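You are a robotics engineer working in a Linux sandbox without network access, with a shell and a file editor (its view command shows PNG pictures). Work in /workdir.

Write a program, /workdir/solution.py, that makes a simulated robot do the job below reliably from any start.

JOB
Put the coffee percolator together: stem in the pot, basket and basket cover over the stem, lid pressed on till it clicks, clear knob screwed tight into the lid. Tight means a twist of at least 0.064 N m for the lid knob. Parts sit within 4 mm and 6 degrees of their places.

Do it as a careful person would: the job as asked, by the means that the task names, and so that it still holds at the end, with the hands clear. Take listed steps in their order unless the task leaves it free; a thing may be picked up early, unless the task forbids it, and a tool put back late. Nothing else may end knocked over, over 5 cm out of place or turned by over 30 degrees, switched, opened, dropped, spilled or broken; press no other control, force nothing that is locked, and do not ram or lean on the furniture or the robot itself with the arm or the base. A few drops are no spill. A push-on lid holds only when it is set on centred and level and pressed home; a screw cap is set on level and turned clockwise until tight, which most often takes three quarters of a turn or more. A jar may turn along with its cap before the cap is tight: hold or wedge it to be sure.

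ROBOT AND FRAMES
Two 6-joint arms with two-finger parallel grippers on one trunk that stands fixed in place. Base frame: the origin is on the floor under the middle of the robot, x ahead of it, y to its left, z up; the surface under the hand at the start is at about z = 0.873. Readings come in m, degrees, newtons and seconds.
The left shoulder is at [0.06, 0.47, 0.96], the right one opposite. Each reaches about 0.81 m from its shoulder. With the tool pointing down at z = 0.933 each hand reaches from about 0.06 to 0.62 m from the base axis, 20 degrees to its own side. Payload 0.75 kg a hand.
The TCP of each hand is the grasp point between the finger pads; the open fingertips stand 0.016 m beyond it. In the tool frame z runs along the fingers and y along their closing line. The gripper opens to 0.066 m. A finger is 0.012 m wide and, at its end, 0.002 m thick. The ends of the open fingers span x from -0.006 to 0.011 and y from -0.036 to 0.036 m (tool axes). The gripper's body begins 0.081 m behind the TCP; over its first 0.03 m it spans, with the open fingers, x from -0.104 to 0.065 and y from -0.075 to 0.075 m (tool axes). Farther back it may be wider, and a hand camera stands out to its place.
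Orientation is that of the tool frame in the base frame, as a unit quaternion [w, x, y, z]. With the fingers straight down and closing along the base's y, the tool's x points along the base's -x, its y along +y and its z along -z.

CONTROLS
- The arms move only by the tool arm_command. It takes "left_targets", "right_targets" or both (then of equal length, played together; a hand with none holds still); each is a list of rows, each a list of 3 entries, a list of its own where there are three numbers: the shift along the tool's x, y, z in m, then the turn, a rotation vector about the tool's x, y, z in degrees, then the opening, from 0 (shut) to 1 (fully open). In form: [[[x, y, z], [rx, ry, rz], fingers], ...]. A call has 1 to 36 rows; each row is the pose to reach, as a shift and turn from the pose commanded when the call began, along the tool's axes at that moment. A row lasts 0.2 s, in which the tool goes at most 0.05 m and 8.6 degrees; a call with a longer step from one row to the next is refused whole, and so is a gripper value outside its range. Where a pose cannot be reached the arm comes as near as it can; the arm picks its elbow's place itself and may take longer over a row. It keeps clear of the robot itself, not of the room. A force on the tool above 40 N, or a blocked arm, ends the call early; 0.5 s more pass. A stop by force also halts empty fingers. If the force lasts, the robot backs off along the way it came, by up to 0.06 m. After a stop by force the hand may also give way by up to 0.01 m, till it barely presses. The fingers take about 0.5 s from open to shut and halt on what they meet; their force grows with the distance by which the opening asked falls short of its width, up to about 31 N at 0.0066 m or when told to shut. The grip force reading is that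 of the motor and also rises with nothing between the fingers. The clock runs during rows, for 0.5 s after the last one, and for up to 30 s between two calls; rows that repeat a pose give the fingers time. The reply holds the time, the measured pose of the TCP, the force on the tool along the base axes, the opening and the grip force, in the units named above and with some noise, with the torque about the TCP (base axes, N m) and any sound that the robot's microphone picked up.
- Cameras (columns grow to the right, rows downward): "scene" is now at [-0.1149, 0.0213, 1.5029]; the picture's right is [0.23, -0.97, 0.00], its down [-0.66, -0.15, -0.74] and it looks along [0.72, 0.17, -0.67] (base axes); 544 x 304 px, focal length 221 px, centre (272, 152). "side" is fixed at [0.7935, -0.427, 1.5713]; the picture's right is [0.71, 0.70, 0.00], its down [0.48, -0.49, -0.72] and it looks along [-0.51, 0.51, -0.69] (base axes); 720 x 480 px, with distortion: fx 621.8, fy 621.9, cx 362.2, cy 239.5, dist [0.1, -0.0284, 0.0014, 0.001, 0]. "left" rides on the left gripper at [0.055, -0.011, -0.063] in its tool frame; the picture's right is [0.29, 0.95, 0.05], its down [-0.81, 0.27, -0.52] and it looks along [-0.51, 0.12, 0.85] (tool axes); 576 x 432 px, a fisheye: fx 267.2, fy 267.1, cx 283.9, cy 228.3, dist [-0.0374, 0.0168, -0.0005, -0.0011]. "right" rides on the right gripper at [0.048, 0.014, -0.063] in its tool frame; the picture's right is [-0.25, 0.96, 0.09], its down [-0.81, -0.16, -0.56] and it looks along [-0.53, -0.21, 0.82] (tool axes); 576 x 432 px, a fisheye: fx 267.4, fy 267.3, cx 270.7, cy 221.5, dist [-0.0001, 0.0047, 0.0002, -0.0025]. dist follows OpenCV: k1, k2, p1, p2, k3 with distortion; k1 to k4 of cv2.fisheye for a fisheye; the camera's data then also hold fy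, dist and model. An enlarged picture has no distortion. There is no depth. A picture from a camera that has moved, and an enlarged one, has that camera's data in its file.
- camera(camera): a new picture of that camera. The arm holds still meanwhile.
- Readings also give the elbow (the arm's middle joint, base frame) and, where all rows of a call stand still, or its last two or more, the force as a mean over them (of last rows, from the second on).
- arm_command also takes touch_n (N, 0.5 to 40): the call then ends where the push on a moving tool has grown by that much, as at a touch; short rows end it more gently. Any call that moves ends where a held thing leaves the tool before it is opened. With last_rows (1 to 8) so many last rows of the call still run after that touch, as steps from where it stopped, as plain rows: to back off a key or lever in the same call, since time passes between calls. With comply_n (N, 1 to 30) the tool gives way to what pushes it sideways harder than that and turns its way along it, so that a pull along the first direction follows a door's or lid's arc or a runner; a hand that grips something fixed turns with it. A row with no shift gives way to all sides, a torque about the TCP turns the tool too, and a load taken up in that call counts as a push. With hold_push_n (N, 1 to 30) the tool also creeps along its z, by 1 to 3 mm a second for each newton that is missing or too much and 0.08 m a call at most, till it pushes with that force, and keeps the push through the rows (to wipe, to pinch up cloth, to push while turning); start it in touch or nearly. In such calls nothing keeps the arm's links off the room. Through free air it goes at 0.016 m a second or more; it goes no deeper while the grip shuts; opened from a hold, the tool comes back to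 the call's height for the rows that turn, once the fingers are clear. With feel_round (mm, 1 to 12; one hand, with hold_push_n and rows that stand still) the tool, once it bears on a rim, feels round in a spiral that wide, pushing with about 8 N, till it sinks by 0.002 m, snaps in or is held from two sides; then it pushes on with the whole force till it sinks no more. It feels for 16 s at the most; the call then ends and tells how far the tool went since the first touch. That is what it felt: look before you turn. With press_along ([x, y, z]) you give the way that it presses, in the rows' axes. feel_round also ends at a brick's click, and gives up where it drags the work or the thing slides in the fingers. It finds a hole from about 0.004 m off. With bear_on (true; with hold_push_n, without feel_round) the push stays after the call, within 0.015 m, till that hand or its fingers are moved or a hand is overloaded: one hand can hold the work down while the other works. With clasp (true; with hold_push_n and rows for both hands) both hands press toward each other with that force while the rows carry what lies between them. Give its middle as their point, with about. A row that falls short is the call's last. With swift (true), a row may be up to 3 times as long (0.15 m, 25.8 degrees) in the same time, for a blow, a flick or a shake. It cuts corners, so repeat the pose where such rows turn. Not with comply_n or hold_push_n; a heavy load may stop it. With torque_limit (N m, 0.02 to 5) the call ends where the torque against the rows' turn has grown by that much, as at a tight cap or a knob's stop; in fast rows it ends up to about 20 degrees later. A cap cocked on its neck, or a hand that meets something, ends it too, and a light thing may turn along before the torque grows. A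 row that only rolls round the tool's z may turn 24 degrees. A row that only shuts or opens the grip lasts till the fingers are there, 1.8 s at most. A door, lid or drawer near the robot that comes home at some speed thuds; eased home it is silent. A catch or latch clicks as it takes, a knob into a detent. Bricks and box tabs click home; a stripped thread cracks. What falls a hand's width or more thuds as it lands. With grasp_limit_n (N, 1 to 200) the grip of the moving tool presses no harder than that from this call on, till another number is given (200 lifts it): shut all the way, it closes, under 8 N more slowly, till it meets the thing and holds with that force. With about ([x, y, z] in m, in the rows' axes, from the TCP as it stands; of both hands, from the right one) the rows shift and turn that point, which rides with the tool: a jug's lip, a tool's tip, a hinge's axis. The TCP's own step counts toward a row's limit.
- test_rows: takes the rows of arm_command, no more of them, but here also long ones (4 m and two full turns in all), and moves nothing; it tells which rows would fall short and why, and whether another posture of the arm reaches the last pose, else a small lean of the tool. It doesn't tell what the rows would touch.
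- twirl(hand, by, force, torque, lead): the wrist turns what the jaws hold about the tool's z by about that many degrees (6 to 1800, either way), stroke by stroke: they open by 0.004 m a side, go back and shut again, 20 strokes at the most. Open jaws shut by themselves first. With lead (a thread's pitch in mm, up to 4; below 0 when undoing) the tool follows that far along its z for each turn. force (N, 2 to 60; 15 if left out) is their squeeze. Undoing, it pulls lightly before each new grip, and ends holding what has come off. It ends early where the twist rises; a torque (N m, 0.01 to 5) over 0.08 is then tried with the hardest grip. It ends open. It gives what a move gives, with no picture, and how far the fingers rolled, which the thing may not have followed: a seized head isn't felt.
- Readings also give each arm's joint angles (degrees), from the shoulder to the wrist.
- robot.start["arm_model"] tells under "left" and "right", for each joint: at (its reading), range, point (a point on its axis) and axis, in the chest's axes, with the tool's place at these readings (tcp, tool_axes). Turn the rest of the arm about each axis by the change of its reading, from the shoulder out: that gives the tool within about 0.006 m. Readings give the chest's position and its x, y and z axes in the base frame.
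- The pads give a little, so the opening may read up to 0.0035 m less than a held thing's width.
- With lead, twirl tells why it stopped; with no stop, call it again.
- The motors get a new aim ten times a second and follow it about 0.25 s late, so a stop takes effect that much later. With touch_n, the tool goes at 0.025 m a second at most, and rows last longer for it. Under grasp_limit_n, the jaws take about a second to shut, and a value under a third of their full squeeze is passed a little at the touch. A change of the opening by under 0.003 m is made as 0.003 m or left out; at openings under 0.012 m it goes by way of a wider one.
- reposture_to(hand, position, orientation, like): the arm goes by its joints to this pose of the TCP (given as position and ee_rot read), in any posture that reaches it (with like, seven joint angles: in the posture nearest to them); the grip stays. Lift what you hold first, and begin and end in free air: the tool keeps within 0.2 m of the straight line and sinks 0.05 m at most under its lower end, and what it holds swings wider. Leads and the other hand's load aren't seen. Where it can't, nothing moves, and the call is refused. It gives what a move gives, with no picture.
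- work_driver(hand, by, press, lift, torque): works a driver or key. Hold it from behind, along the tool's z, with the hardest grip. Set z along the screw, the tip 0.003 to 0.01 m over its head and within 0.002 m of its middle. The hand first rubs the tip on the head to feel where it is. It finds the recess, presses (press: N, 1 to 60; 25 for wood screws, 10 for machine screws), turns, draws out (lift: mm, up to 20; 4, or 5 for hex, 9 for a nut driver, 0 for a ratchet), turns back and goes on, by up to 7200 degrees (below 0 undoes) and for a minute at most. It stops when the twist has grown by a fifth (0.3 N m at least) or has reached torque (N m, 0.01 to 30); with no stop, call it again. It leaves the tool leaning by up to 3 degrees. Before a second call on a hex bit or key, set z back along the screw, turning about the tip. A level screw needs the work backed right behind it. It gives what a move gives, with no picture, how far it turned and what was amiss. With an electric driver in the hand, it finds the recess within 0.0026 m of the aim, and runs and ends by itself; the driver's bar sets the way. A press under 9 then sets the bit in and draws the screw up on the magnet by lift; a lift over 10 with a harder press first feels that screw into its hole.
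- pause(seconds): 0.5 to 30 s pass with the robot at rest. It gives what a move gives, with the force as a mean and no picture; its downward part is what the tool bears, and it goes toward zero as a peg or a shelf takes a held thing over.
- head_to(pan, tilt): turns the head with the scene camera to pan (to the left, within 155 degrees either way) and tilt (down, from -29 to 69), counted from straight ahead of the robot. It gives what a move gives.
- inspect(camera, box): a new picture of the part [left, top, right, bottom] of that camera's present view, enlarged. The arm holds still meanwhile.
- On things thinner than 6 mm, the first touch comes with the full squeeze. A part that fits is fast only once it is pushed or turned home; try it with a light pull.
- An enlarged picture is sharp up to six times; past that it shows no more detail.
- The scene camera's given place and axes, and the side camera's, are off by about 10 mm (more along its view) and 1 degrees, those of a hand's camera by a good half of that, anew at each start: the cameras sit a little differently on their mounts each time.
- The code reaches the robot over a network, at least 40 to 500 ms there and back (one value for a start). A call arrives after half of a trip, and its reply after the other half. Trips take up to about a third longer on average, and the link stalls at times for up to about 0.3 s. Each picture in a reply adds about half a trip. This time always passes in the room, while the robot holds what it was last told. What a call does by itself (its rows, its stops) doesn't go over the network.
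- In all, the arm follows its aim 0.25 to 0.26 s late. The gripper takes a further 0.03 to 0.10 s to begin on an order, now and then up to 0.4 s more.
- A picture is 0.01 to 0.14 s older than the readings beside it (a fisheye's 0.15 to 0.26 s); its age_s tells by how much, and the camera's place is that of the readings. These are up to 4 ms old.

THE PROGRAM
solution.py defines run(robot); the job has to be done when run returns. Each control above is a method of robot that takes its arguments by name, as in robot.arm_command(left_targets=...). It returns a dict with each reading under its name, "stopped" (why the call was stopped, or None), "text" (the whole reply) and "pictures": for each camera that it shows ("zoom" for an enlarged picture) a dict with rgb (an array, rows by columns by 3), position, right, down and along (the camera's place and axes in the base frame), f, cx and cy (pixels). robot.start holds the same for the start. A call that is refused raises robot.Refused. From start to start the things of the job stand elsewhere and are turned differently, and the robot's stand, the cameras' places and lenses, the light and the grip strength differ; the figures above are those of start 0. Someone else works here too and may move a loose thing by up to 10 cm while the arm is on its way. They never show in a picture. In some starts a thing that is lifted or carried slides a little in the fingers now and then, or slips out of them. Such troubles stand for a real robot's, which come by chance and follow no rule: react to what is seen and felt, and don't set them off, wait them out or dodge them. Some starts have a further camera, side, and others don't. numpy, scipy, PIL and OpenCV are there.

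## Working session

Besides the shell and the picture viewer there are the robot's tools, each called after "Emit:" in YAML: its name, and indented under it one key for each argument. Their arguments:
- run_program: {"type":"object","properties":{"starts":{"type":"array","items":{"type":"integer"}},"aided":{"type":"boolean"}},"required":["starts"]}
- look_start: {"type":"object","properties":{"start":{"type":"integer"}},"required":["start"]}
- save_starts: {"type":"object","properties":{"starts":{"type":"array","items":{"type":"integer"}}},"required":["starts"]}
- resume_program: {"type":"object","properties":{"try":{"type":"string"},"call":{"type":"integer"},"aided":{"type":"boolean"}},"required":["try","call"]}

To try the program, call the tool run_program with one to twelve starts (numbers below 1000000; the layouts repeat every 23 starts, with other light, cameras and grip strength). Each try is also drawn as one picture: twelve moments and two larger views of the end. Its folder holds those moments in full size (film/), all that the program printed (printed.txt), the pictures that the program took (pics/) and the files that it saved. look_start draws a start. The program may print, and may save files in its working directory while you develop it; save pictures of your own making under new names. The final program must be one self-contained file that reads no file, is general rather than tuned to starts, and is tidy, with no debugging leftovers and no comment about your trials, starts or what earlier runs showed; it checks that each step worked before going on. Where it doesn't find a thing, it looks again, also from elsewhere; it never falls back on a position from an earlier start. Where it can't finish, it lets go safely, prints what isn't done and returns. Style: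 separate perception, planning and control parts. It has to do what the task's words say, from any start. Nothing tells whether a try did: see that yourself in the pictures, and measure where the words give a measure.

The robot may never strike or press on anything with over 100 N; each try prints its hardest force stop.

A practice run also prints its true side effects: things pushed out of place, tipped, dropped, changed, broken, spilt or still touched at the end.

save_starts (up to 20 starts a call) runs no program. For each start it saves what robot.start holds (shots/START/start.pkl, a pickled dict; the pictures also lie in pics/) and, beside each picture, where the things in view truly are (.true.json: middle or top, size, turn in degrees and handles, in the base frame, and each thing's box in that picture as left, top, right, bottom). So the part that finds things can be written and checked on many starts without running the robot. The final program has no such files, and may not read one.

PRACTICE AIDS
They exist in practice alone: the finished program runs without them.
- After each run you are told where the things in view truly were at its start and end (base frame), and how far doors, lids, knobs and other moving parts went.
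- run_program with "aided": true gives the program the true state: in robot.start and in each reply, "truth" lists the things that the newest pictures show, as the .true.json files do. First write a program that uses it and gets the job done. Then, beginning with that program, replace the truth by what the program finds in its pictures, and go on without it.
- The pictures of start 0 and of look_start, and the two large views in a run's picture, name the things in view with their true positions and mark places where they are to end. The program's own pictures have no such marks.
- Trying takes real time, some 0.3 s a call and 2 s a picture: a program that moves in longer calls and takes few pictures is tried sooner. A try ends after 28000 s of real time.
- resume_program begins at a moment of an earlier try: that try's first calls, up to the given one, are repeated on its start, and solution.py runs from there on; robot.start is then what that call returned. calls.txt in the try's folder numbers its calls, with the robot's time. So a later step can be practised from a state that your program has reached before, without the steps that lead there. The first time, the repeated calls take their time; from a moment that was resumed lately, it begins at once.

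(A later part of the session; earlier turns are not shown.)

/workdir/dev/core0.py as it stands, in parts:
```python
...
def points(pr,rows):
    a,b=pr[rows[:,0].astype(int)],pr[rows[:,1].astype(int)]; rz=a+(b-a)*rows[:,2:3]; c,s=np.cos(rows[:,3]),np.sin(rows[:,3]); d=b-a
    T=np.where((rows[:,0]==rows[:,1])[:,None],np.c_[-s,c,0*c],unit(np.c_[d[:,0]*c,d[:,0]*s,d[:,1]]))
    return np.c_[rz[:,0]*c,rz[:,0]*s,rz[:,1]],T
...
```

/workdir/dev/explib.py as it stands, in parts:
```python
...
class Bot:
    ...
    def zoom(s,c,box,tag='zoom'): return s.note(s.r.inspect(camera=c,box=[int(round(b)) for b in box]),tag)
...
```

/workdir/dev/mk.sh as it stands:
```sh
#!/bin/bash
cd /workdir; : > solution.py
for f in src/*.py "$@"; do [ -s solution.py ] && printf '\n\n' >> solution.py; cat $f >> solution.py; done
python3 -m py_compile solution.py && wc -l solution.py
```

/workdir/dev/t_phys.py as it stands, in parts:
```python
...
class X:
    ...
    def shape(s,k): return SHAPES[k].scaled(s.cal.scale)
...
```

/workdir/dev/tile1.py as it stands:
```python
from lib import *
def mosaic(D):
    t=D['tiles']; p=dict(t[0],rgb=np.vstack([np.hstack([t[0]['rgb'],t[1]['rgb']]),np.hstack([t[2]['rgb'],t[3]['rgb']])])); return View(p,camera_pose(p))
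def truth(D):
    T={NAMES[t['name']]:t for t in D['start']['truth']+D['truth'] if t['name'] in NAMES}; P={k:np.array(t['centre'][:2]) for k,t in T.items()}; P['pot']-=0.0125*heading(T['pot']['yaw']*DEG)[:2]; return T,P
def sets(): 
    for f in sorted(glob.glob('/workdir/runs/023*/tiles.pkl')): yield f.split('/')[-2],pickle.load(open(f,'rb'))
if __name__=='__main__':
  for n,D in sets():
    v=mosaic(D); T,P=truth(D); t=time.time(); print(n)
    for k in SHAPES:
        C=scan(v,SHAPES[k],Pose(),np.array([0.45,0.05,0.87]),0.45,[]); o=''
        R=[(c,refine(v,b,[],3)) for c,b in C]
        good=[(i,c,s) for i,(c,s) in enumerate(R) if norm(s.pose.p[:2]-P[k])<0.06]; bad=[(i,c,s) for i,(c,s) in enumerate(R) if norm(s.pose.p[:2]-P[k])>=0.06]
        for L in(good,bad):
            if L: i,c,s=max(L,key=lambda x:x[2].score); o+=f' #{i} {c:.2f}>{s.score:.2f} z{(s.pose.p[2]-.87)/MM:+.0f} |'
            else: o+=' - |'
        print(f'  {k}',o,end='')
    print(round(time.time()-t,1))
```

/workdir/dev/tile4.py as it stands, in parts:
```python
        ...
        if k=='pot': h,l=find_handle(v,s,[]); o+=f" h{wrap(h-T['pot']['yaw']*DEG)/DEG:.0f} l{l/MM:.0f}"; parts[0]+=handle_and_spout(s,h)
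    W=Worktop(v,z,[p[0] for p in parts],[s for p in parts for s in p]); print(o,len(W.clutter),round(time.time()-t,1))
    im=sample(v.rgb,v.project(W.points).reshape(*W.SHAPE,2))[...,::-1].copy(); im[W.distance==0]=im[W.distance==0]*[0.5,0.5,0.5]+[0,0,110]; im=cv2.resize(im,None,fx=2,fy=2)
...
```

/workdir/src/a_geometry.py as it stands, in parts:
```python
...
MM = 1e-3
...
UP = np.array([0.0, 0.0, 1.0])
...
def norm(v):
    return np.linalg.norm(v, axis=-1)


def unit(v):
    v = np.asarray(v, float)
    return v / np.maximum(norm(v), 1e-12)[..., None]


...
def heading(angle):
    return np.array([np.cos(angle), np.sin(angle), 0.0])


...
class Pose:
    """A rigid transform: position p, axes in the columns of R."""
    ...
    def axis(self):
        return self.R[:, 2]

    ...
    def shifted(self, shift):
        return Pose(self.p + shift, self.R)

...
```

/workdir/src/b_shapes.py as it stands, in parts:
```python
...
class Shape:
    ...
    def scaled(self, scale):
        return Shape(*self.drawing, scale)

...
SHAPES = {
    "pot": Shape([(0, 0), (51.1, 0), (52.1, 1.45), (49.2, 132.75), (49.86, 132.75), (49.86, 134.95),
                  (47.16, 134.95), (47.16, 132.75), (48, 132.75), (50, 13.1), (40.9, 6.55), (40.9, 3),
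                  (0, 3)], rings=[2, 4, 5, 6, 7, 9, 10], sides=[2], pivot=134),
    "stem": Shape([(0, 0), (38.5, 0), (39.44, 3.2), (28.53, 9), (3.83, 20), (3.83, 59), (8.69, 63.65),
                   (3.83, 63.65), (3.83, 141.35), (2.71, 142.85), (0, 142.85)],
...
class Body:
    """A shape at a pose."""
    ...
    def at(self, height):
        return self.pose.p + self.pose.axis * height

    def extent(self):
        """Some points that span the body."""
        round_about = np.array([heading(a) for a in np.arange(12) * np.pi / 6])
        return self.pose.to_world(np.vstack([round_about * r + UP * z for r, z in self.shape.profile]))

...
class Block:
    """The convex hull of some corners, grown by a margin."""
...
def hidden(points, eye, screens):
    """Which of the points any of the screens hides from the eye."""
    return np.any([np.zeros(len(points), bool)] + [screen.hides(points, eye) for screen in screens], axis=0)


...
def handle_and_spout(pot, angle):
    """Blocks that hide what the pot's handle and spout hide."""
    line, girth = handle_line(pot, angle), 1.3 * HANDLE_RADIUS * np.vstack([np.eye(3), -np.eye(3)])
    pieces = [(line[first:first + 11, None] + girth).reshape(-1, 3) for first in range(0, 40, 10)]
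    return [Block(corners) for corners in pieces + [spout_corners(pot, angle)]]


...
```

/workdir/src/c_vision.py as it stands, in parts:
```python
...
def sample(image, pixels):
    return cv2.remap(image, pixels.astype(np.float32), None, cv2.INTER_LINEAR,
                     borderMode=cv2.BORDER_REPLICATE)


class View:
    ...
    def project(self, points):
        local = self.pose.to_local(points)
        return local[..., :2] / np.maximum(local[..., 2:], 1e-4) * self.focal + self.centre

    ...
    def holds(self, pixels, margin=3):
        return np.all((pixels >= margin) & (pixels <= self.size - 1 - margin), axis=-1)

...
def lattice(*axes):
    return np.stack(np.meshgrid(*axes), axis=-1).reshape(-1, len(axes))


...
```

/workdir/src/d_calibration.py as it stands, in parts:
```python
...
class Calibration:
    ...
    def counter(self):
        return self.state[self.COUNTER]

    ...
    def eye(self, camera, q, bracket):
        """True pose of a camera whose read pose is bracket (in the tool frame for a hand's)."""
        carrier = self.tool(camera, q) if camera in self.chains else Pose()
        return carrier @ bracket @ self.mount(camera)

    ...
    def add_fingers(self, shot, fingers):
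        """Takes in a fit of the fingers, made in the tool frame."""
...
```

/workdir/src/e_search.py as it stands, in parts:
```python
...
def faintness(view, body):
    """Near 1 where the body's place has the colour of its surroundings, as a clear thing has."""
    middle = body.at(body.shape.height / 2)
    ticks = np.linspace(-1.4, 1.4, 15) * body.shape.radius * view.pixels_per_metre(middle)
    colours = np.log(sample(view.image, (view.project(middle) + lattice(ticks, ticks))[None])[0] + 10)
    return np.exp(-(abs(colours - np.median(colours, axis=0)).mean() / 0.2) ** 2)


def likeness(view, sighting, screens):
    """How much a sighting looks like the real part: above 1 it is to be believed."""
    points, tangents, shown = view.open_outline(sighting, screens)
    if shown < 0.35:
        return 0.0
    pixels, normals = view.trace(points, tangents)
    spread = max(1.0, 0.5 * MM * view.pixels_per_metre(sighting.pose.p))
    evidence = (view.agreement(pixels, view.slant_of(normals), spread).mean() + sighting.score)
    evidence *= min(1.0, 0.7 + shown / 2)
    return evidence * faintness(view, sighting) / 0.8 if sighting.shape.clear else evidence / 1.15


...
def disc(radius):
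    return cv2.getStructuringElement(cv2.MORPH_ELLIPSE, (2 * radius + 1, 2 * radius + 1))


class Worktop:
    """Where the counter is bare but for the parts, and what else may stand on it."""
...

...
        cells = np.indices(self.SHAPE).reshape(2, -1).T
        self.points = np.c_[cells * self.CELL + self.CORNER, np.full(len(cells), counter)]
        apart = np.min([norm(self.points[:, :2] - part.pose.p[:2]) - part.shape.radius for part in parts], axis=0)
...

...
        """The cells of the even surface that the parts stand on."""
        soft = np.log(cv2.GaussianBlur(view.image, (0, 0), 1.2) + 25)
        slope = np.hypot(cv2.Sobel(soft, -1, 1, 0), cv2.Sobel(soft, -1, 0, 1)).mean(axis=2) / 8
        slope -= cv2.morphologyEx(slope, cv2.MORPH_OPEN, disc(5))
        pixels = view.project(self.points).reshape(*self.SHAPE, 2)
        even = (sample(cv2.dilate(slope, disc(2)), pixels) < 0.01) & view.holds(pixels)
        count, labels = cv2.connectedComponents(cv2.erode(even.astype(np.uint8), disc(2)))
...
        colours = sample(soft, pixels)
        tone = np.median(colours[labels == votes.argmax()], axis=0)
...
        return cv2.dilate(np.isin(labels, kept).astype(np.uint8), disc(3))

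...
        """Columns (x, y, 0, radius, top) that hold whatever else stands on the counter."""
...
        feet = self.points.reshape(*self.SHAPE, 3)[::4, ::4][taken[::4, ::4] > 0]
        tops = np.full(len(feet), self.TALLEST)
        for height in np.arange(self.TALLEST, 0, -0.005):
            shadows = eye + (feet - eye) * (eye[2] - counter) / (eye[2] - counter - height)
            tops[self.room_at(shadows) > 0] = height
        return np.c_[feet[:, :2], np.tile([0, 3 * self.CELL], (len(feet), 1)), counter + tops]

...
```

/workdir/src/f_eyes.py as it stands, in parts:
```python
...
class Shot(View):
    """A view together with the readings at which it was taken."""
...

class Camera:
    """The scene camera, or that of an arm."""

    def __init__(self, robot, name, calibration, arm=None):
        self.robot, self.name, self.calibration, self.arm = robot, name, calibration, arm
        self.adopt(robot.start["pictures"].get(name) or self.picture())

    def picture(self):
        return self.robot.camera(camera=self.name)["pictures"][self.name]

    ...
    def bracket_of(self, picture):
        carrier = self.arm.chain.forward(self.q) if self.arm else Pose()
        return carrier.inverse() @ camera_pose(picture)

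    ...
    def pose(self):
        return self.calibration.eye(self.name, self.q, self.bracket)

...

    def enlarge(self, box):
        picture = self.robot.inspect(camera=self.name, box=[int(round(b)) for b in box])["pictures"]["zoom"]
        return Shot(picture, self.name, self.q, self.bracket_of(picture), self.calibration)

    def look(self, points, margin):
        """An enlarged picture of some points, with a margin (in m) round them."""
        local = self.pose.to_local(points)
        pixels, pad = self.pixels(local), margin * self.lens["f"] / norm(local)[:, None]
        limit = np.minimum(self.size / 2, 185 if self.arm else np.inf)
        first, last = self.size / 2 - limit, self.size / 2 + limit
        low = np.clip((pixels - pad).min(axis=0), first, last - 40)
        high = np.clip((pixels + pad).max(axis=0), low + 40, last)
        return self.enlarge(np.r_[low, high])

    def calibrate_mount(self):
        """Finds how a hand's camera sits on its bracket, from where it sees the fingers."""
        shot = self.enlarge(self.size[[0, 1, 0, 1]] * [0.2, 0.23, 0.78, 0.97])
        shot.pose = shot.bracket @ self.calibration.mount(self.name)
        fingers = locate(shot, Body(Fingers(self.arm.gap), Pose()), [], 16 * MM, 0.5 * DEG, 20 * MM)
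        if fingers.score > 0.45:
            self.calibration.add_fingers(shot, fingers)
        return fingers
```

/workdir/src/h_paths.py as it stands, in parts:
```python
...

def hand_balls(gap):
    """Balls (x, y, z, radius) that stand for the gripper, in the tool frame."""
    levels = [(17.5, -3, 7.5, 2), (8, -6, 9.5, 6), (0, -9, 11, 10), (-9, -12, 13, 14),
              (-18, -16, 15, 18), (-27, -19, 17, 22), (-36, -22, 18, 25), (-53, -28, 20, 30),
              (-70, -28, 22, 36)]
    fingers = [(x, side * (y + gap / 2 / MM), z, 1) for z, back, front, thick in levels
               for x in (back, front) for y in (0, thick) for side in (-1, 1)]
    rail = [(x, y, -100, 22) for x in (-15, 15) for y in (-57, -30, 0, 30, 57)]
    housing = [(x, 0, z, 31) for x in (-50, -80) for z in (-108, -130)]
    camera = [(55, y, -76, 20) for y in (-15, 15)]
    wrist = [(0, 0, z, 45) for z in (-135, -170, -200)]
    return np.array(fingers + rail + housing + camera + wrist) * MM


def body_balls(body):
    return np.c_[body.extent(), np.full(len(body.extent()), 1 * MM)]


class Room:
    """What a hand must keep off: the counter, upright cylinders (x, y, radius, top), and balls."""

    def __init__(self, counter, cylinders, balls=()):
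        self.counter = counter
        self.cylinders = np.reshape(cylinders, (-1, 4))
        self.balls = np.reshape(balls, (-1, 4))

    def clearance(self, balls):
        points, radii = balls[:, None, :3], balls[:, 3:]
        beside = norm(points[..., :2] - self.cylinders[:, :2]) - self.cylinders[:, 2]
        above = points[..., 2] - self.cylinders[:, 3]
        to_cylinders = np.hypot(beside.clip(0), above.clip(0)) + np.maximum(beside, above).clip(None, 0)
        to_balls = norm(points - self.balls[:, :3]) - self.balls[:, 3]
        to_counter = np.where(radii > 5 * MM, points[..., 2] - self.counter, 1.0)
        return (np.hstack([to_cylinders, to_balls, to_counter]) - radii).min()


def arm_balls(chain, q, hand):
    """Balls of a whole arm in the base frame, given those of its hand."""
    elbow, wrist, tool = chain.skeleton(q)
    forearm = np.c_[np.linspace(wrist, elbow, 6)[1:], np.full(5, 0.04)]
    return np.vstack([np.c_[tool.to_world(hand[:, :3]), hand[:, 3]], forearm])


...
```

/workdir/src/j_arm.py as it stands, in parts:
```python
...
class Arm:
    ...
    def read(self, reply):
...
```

View /workdir/view/m.png

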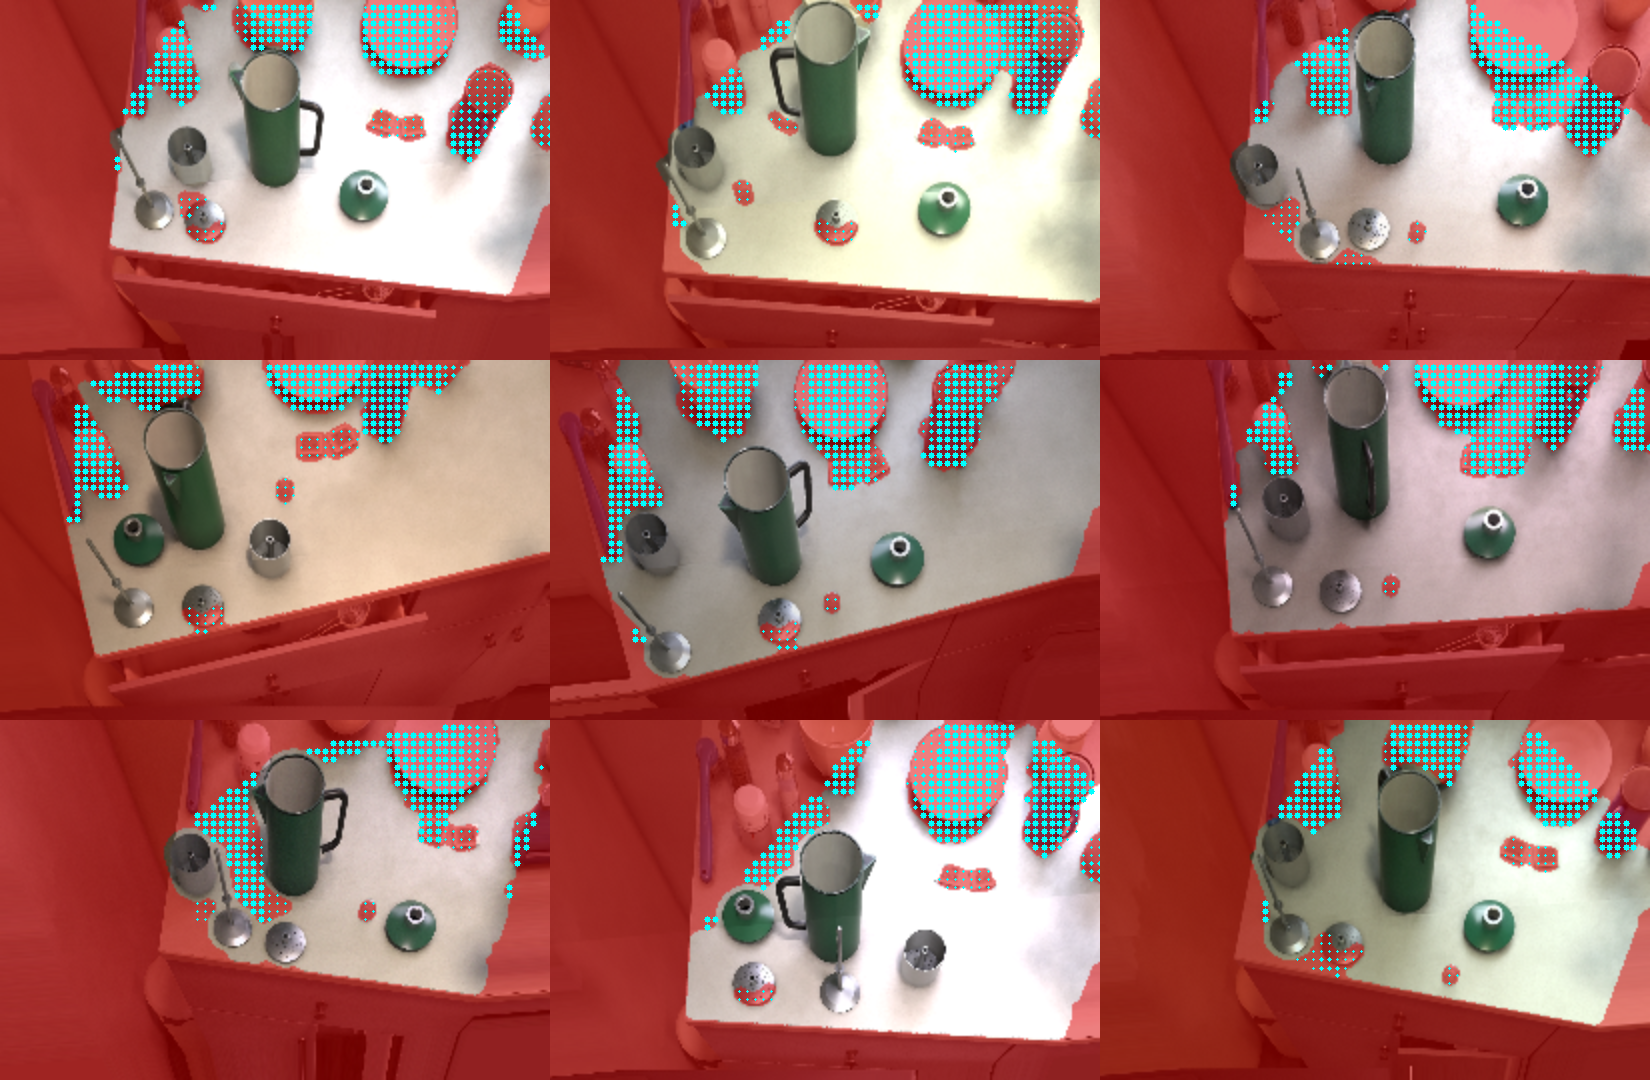

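View /workdir/start0/pics/000_side.png

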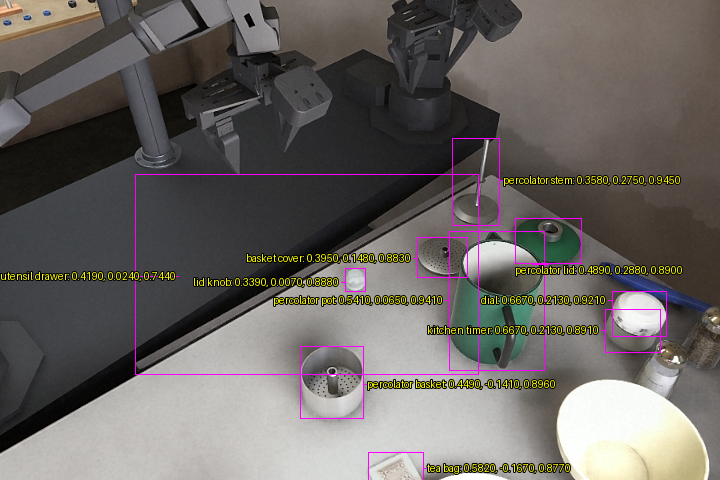

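```bash
cd /workdir && python3 - <<'E'
import re
s=open('src/e_search.py').read()
old=s[s.index("    def __init__(self, view, counter, parts):"):s.index("    def carve(")]
new='''    def __init__(self, view, counter, parts, screens):
        cells = np.indices(self.SHAPE).reshape(2, -1).T
        self.points = np.c_[cells * self.CELL + self.CORNER, np.full(len(cells), counter)]
        apart = np.min([norm(self.points[:, :2] - part.pose.p[:2]) - part.shape.radius for part in parts], axis=0)
        screens = screens + [Block(part.extent()) for part in parts if part.shape.height < 0.1]
        behind = hidden(self.points, view.pose.p, screens).reshape(self.SHAPE)
        plain = self.plain(view, apart) | (apart < 0).reshape(self.SHAPE)
        bare = cv2.morphologyEx(plain | cv2.dilate(behind.astype(np.uint8), disc(3)), cv2.MORPH_CLOSE, disc(3))
        within = cv2.fillConvexPoly(np.zeros_like(bare), cv2.convexHull(cv2.findNonZero(plain)), 1)
        self.distance = cv2.distanceTransform(np.pad(bare & within, 1), cv2.DIST_L2, 5)[1:-1, 1:-1] * self.CELL
        self.clutter = self.carve(within & (1 - bare), view.pose.p, counter)

    def plain(self, view, apart):
        """The cells of the even surface that the parts stand on."""
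        soft = np.log(cv2.GaussianBlur(view.image, (0, 0), 1.2) + 25)
        slope = np.hypot(cv2.Sobel(soft, -1, 1, 0), cv2.Sobel(soft, -1, 0, 1)).mean(axis=2) / 8
        slope -= cv2.morphologyEx(slope, cv2.MORPH_OPEN, disc(5))
        pixels = view.project(self.points).reshape(*self.SHAPE, 2)
        even = (sample(cv2.dilate(slope, disc(2)), pixels) < 0.01) & view.holds(pixels)
        count, labels = cv2.connectedComponents(cv2.erode(even.astype(np.uint8), disc(2)))
        votes = np.bincount(labels.ravel(), (apart > 0) & (apart < 0.03), count) * (np.arange(count) > 0)
        colours = sample(soft, pixels)
        tone = np.median(colours[labels == votes.argmax()], axis=0)
        shades = {label: np.median(colours[labels == label], axis=0) - tone for label in np.flatnonzero(votes > 8)}
        kept = [label for label, shade in shades.items() if np.ptp(shade) < 0.12 and abs(shade.mean()) < 0.7]
        return cv2.dilate(np.isin(labels, kept).astype(np.uint8), disc(3))

'''
s=s.replace(old,new)
s=s.replace('''    def carve(self, bare, eye, counter):
        """Columns (x, y, 0, radius, top) that hold whatever else stands on the counter."""
        within = cv2.fillConvexPoly(np.zeros_like(bare), cv2.convexHull(cv2.findNonZero(bare)), 1)
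        taken = cv2.morphologyEx(within & (1 - bare), cv2.MORPH_OPEN, disc(2))
''','''    def carve(self, taken, eye, counter):
        """Columns (x, y, 0, radius, top) that hold whatever else stands on the counter."""
        taken = cv2.morphologyEx(taken, cv2.MORPH_OPEN, disc(2))
''')
s=s.replace("evidence * faintness(view, sighting) / 0.7 if","evidence * faintness(view, sighting) / 0.8 if")
open('src/e_search.py','w').write(s)
t=open('dev/tile4.py').read()
t=t.replace("W=Worktop(v,z,parts)","W=Worktop(v,z,[p[0] for p in parts],[s for p in parts for s in p])")
open('dev/tile4.py','w').write(t)
E
cd dev && python3 tile4.py
```

```text
49 pot 1.23 6 h-1 l56 stem 1.11 1 lid 1.33 2 basket 1.22 5 cover 1.45 4 knob 1.17 3 f0.78 358 11.1
51 pot 1.20 7 h0 l103 stem 1.21 1 lid 1.33 2 basket 1.33 3 cover 1.43 6 knob NONE 322 12.1
53 pot 1.25 8 h1 l91 stem 1.13 2 lid 1.33 2 basket 1.28 1 cover 1.45 8 knob 1.26 7 f0.89 319 11.5
61 pot 1.26 5 h0 l6 stem 1.29 1 lid 1.37 1 basket 1.26 8 cover 1.48 4 knob 1.25 0 f0.86 225 11.1
62 pot 1.26 3 h-1 l2 stem 1.25 3 lid 1.30 0 basket 1.29 3 cover 1.42 8 knob 1.19 24 f0.82 279 12.0
63 pot 1.19 6 h0 l108 stem 1.19 1 lid 1.37 2 basket 1.24 9 cover 1.48 6 knob 1.17 2 f0.82 405 11.7
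65 pot 1.29 8 h0 l82 stem 1.11 1 lid 1.30 4 basket 1.23 3 cover 1.48 4 knob 1.22 3 f0.84 307 11.6
66 pot 1.24 5 h-1 l110 stem 1.29 1 lid 1.37 3 basket 1.21 3 cover 1.49 5 knob 1.16 11 f0.73 225 12.5
67 pot 1.28 4 h-1 l103 stem 1.26 7 lid 1.33 4 basket 1.27 1 cover 1.47 7 knob NONE 393 12.5
68 pot 1.29 5 h0 l14 stem 1.20 1 lid 1.33 1 basket 1.27 2 cover 1.40 8 knob 1.28 23 f0.84 228 13.5
```

View /workdir/view/m.png

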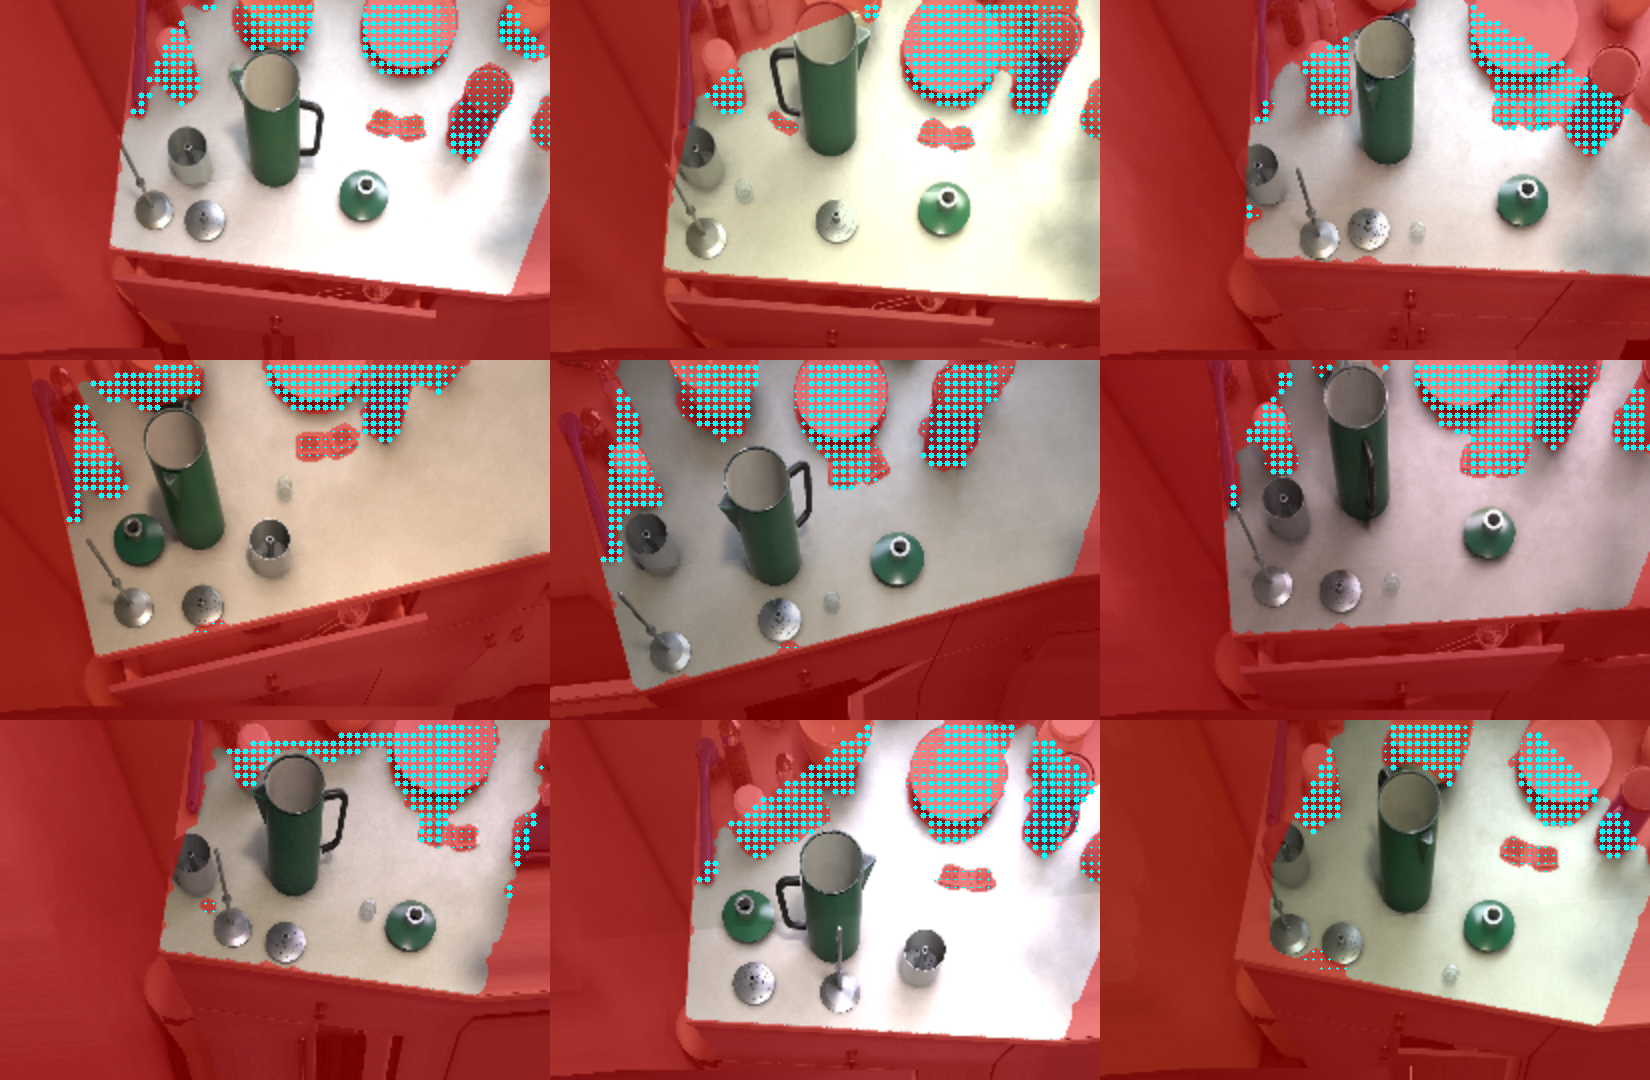

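```bash
cd /workdir && python3 - <<'E'
s=open('src/f_eyes.py').read()
s=s.replace('''class Camera:
    """The scene''','''def joined(first, second, axis):
    """Two adjoining pictures as one, the second brought to the brightness of the first."""
    ours, theirs = np.take(first, [-2, -1], axis).mean(axis), np.take(second, [0, 1], axis).mean(axis)
    bright = theirs.mean(axis=1) >= 0.9 * np.median(theirs.mean(axis=1))
    gain = np.median((ours[bright] + 1) / (theirs[bright] + 1), axis=0)
    return np.concatenate([first, (second * gain).clip(0, 255).astype(np.uint8)], axis)


class Camera:
    """The scene''')
s=s.replace('''    def enlarge(self, box):
        picture = self.robot.inspect(camera=self.name, box=[int(round(b)) for b in box])["pictures"]["zoom"]
        return Shot(picture, self.name, self.q, self.bracket_of(picture), self.calibration)
''','''    def zoom(self, box):
        return self.robot.inspect(camera=self.name, box=[int(round(b)) for b in box])["pictures"]["zoom"]

    def shot(self, picture):
        return Shot(picture, self.name, self.q, self.bracket_of(picture), self.calibration)

    def overview(self):
        """The middle of the view, put together from four enlarged pictures."""
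        middle, size = self.size // 2 + [10, 8], self.size // 4
        tiles = [self.zoom(np.r_[corner, corner + size]) for corner in middle + lattice([-1, 0], [-1, 0]) * size]
        rows = [joined(left["rgb"], right["rgb"], 1) for left, right in (tiles[:2], tiles[2:])]
        return self.shot(dict(tiles[0], rgb=joined(*rows, 0)))
''')
s=s.replace("return self.enlarge(np.r_[low, high])","return self.shot(self.zoom(np.r_[low, high]))")
s=s.replace("shot = self.enlarge(self.size[[0, 1, 0, 1]] * [0.2, 0.23, 0.78, 0.97])","shot = self.shot(self.zoom(self.size[[0, 1, 0, 1]] * [0.2, 0.23, 0.78, 0.97]))")
s=s.replace("""            self.calibration.add_fingers(shot, fingers)
        return fingers
""","""            self.calibration.add_fingers(shot, fingers)
""")
open('src/f_eyes.py','w').write(s)
E
cat > src/f_world.py <<'E'
# ---------------------------------------------------------------------------
# Perception: what is believed about the parts
# ---------------------------------------------------------------------------

ORDER = ["stem", "basket", "cover", "lid", "knob"]
# Height of each part's foot over that of the pot when it has been set in, in mm.
SEATS = {"pot": 0.0, "stem": 3.5, "basket": 67.2, "cover": 107.3, "lid": 127.2, "knob": 157.5}


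class World:
    """Where the parts were last seen, and which of them are in the pot."""

    def __init__(self, calibration):
        self.calibration = calibration
        self.poses, self.fitted = {}, []
        self.handle, self.worktop = 0.0, None

    @property
    def counter(self):
        return self.calibration.counter

    def length(self, drawn):
        """A length of the drawings (mm) as it is on these parts (m)."""
        return drawn * MM * self.calibration.scale

    def shape(self, name):
        return SHAPES[name].scaled(self.calibration.scale)

    def body(self, name):
        return Body(self.shape(name), self.poses[name])

    def standing(self, place):
        return Pose([place[0], place[1], self.counter])

    def seat(self, name):
        return self.poses["pot"].shifted(UP * self.length(SEATS[name]))

    def assembly(self):
        return ["pot", *self.fitted]

    def loose(self):
        return [name for name in self.poses if name not in self.assembly()]

    def screens(self, but=None):
        """What may hide a part."""
        screens = [self.body(name) for name in self.poses if name != but]
        return screens + (handle_and_spout(self.body("pot"), self.handle) if "pot" in self.poses else [])

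    def put(self, name, pose):
        """Notes where a part is; what is in the pot goes along with it."""
        if name == "pot":
            for inside in self.fitted:
                self.poses[inside] = self.poses[inside].shifted(pose.p - self.poses["pot"].p)
        self.poses[name] = pose

    def stood_up(self, sighting):
        """The pose on the counter that a sighting of an upright part speaks for."""
        pivot = sighting.at(sighting.shape.pivot)
        ray = unit(pivot - sighting.eye.p)
        rise = self.counter + sighting.shape.pivot - pivot[2]
        vagueness = ray @ np.linalg.inv(sighting.weight[:5, :5] + np.eye(5))[:3, :3] @ ray * ray[2] ** 2
        return self.standing(pivot + ray / ray[2] * rise * vagueness / (vagueness + (0.5 * MM) ** 2))
E
python3 - <<'E'
s=open('/workdir/src/h_paths.py').read()
old=s[s.index("def hand_balls"):s.index("def arm_balls")]
new='''def hand_balls(gap):
    """Balls (x, y, z, radius) that stand for the gripper, in the tool frame."""
    outline = np.array([(-70, -28, 22, 36), (-53, -28, 20, 30), (-36, -22, 18, 25), (17.5, -3, 7.5, 2)])
    levels = [[np.interp(z, outline[:, 0], column) for column in outline.T]
              for z in np.r_[np.arange(17.5, -43, -5), -52, -61, -70]]
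    fingers = [(x, side * (y + gap / 2 / MM), z, 1) for z, back, front, thick in levels
               for x in (back, front) for y in (0, thick) for side in (-1, 1)]
    rail = [(x, y, -100, 22) for x in (-15, 15) for y in (-57, -30, 0, 30, 57)]
    housing = [(x, 0, z, 31) for x in (-50, -80) for z in (-108, -130)]
    camera = [(55, y, -76, 20) for y in (-15, 15)]
    wrist = [(0, 0, z, 45) for z in (-135, -170, -200)]
    return np.array(fingers + rail + housing + camera + wrist) * MM


def body_balls(body):
    return np.c_[body.extent(), np.full(len(body.extent()), 1 * MM)]


# Each part as upright tubes (inner radius, outer radius, top), in mm.
TUBES = {"pot": [(47, 51, 135)], "stem": [(0, 39.5, 12), (0, 8.7, 64), (0, 3.9, 143)],
         "basket": [(37, 38.6, 44.4), (0, 6.8, 44.4)], "cover": [(0, 41.7, 7), (0, 7.8, 19.5)],
         "lid": [(0, 50, 13), (0, 38, 19), (0, 18.2, 33)], "knob": [(0, 15, 28.4)]}


def tubes_of(world, name):
    """Tubes (x, y, inner radius, outer radius, top) that hold a part where it is."""
    body = world.body(name)
    foot = body.pose.p
    if body.pose.axis[2] < 0.97:
        points = np.vstack([body.extent(), np.linspace(foot, body.at(body.shape.height), 9)])
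        return [(x, y, 0, 8 * MM, z) for x, y, z in points]
    tubes = [(*foot[:2], inner, outer, foot[2] + top) for inner, outer, top in world.length(np.array(TUBES[name]))]
    if name == "pot":
        for out, radius, top in world.length(np.array([(-58, 12, 134), (60, 9, 123), (73, 9, 123), (86, 10, 120)])):
            tubes.append((*(foot + heading(world.handle) * out)[:2], 0, radius, foot[2] + top))
    return tubes


class Room:
    """What a hand must keep off: the counter, upright tubes, and balls."""

    def __init__(self, counter, tubes, balls=()):
        self.counter = counter
        self.tubes = np.reshape(tubes, (-1, 5))
        self.balls = np.reshape(balls, (-1, 4))

    def clearance(self, balls):
        """The least gap to any of these balls; gaps over 0.05 m are not told apart."""
        points, radii = balls[:, None, :3], balls[:, 3:]
        low, high = (balls[:, :3] - radii).min(axis=0) - 0.05, (balls[:, :3] + radii).max(axis=0) + 0.05
        places, outer = self.tubes[:, :2], self.tubes[:, 3:4]
        tubes = self.tubes[(self.tubes[:, 4] > low[2])
                           & np.all((places + outer > low[:2]) & (places - outer < high[:2]), axis=1)]
        out = np.hypot(points[..., 0] - tubes[:, 0], points[..., 1] - tubes[:, 1])
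        beside = np.maximum(out - tubes[:, 3], np.where(tubes[:, 2] > 0, tubes[:, 2] - out, -1))
        above = points[..., 2] - tubes[:, 4]
        to_tubes = np.hypot(beside.clip(0), above.clip(0)) + np.maximum(beside, above).clip(None, 0)
        to_balls = norm(points - self.balls[:, :3]) - self.balls[:, 3]
        to_counter = np.where(radii > 5 * MM, points[..., 2] - self.counter, 1.0)
        return min((np.hstack([to_tubes, to_balls, to_counter]) - radii).min(), 0.05)


'''
s=s.replace(old,new)
open('/workdir/src/h_paths.py','w').write(s)
E
dev/mk.sh
```

```text
1255 solution.py
```

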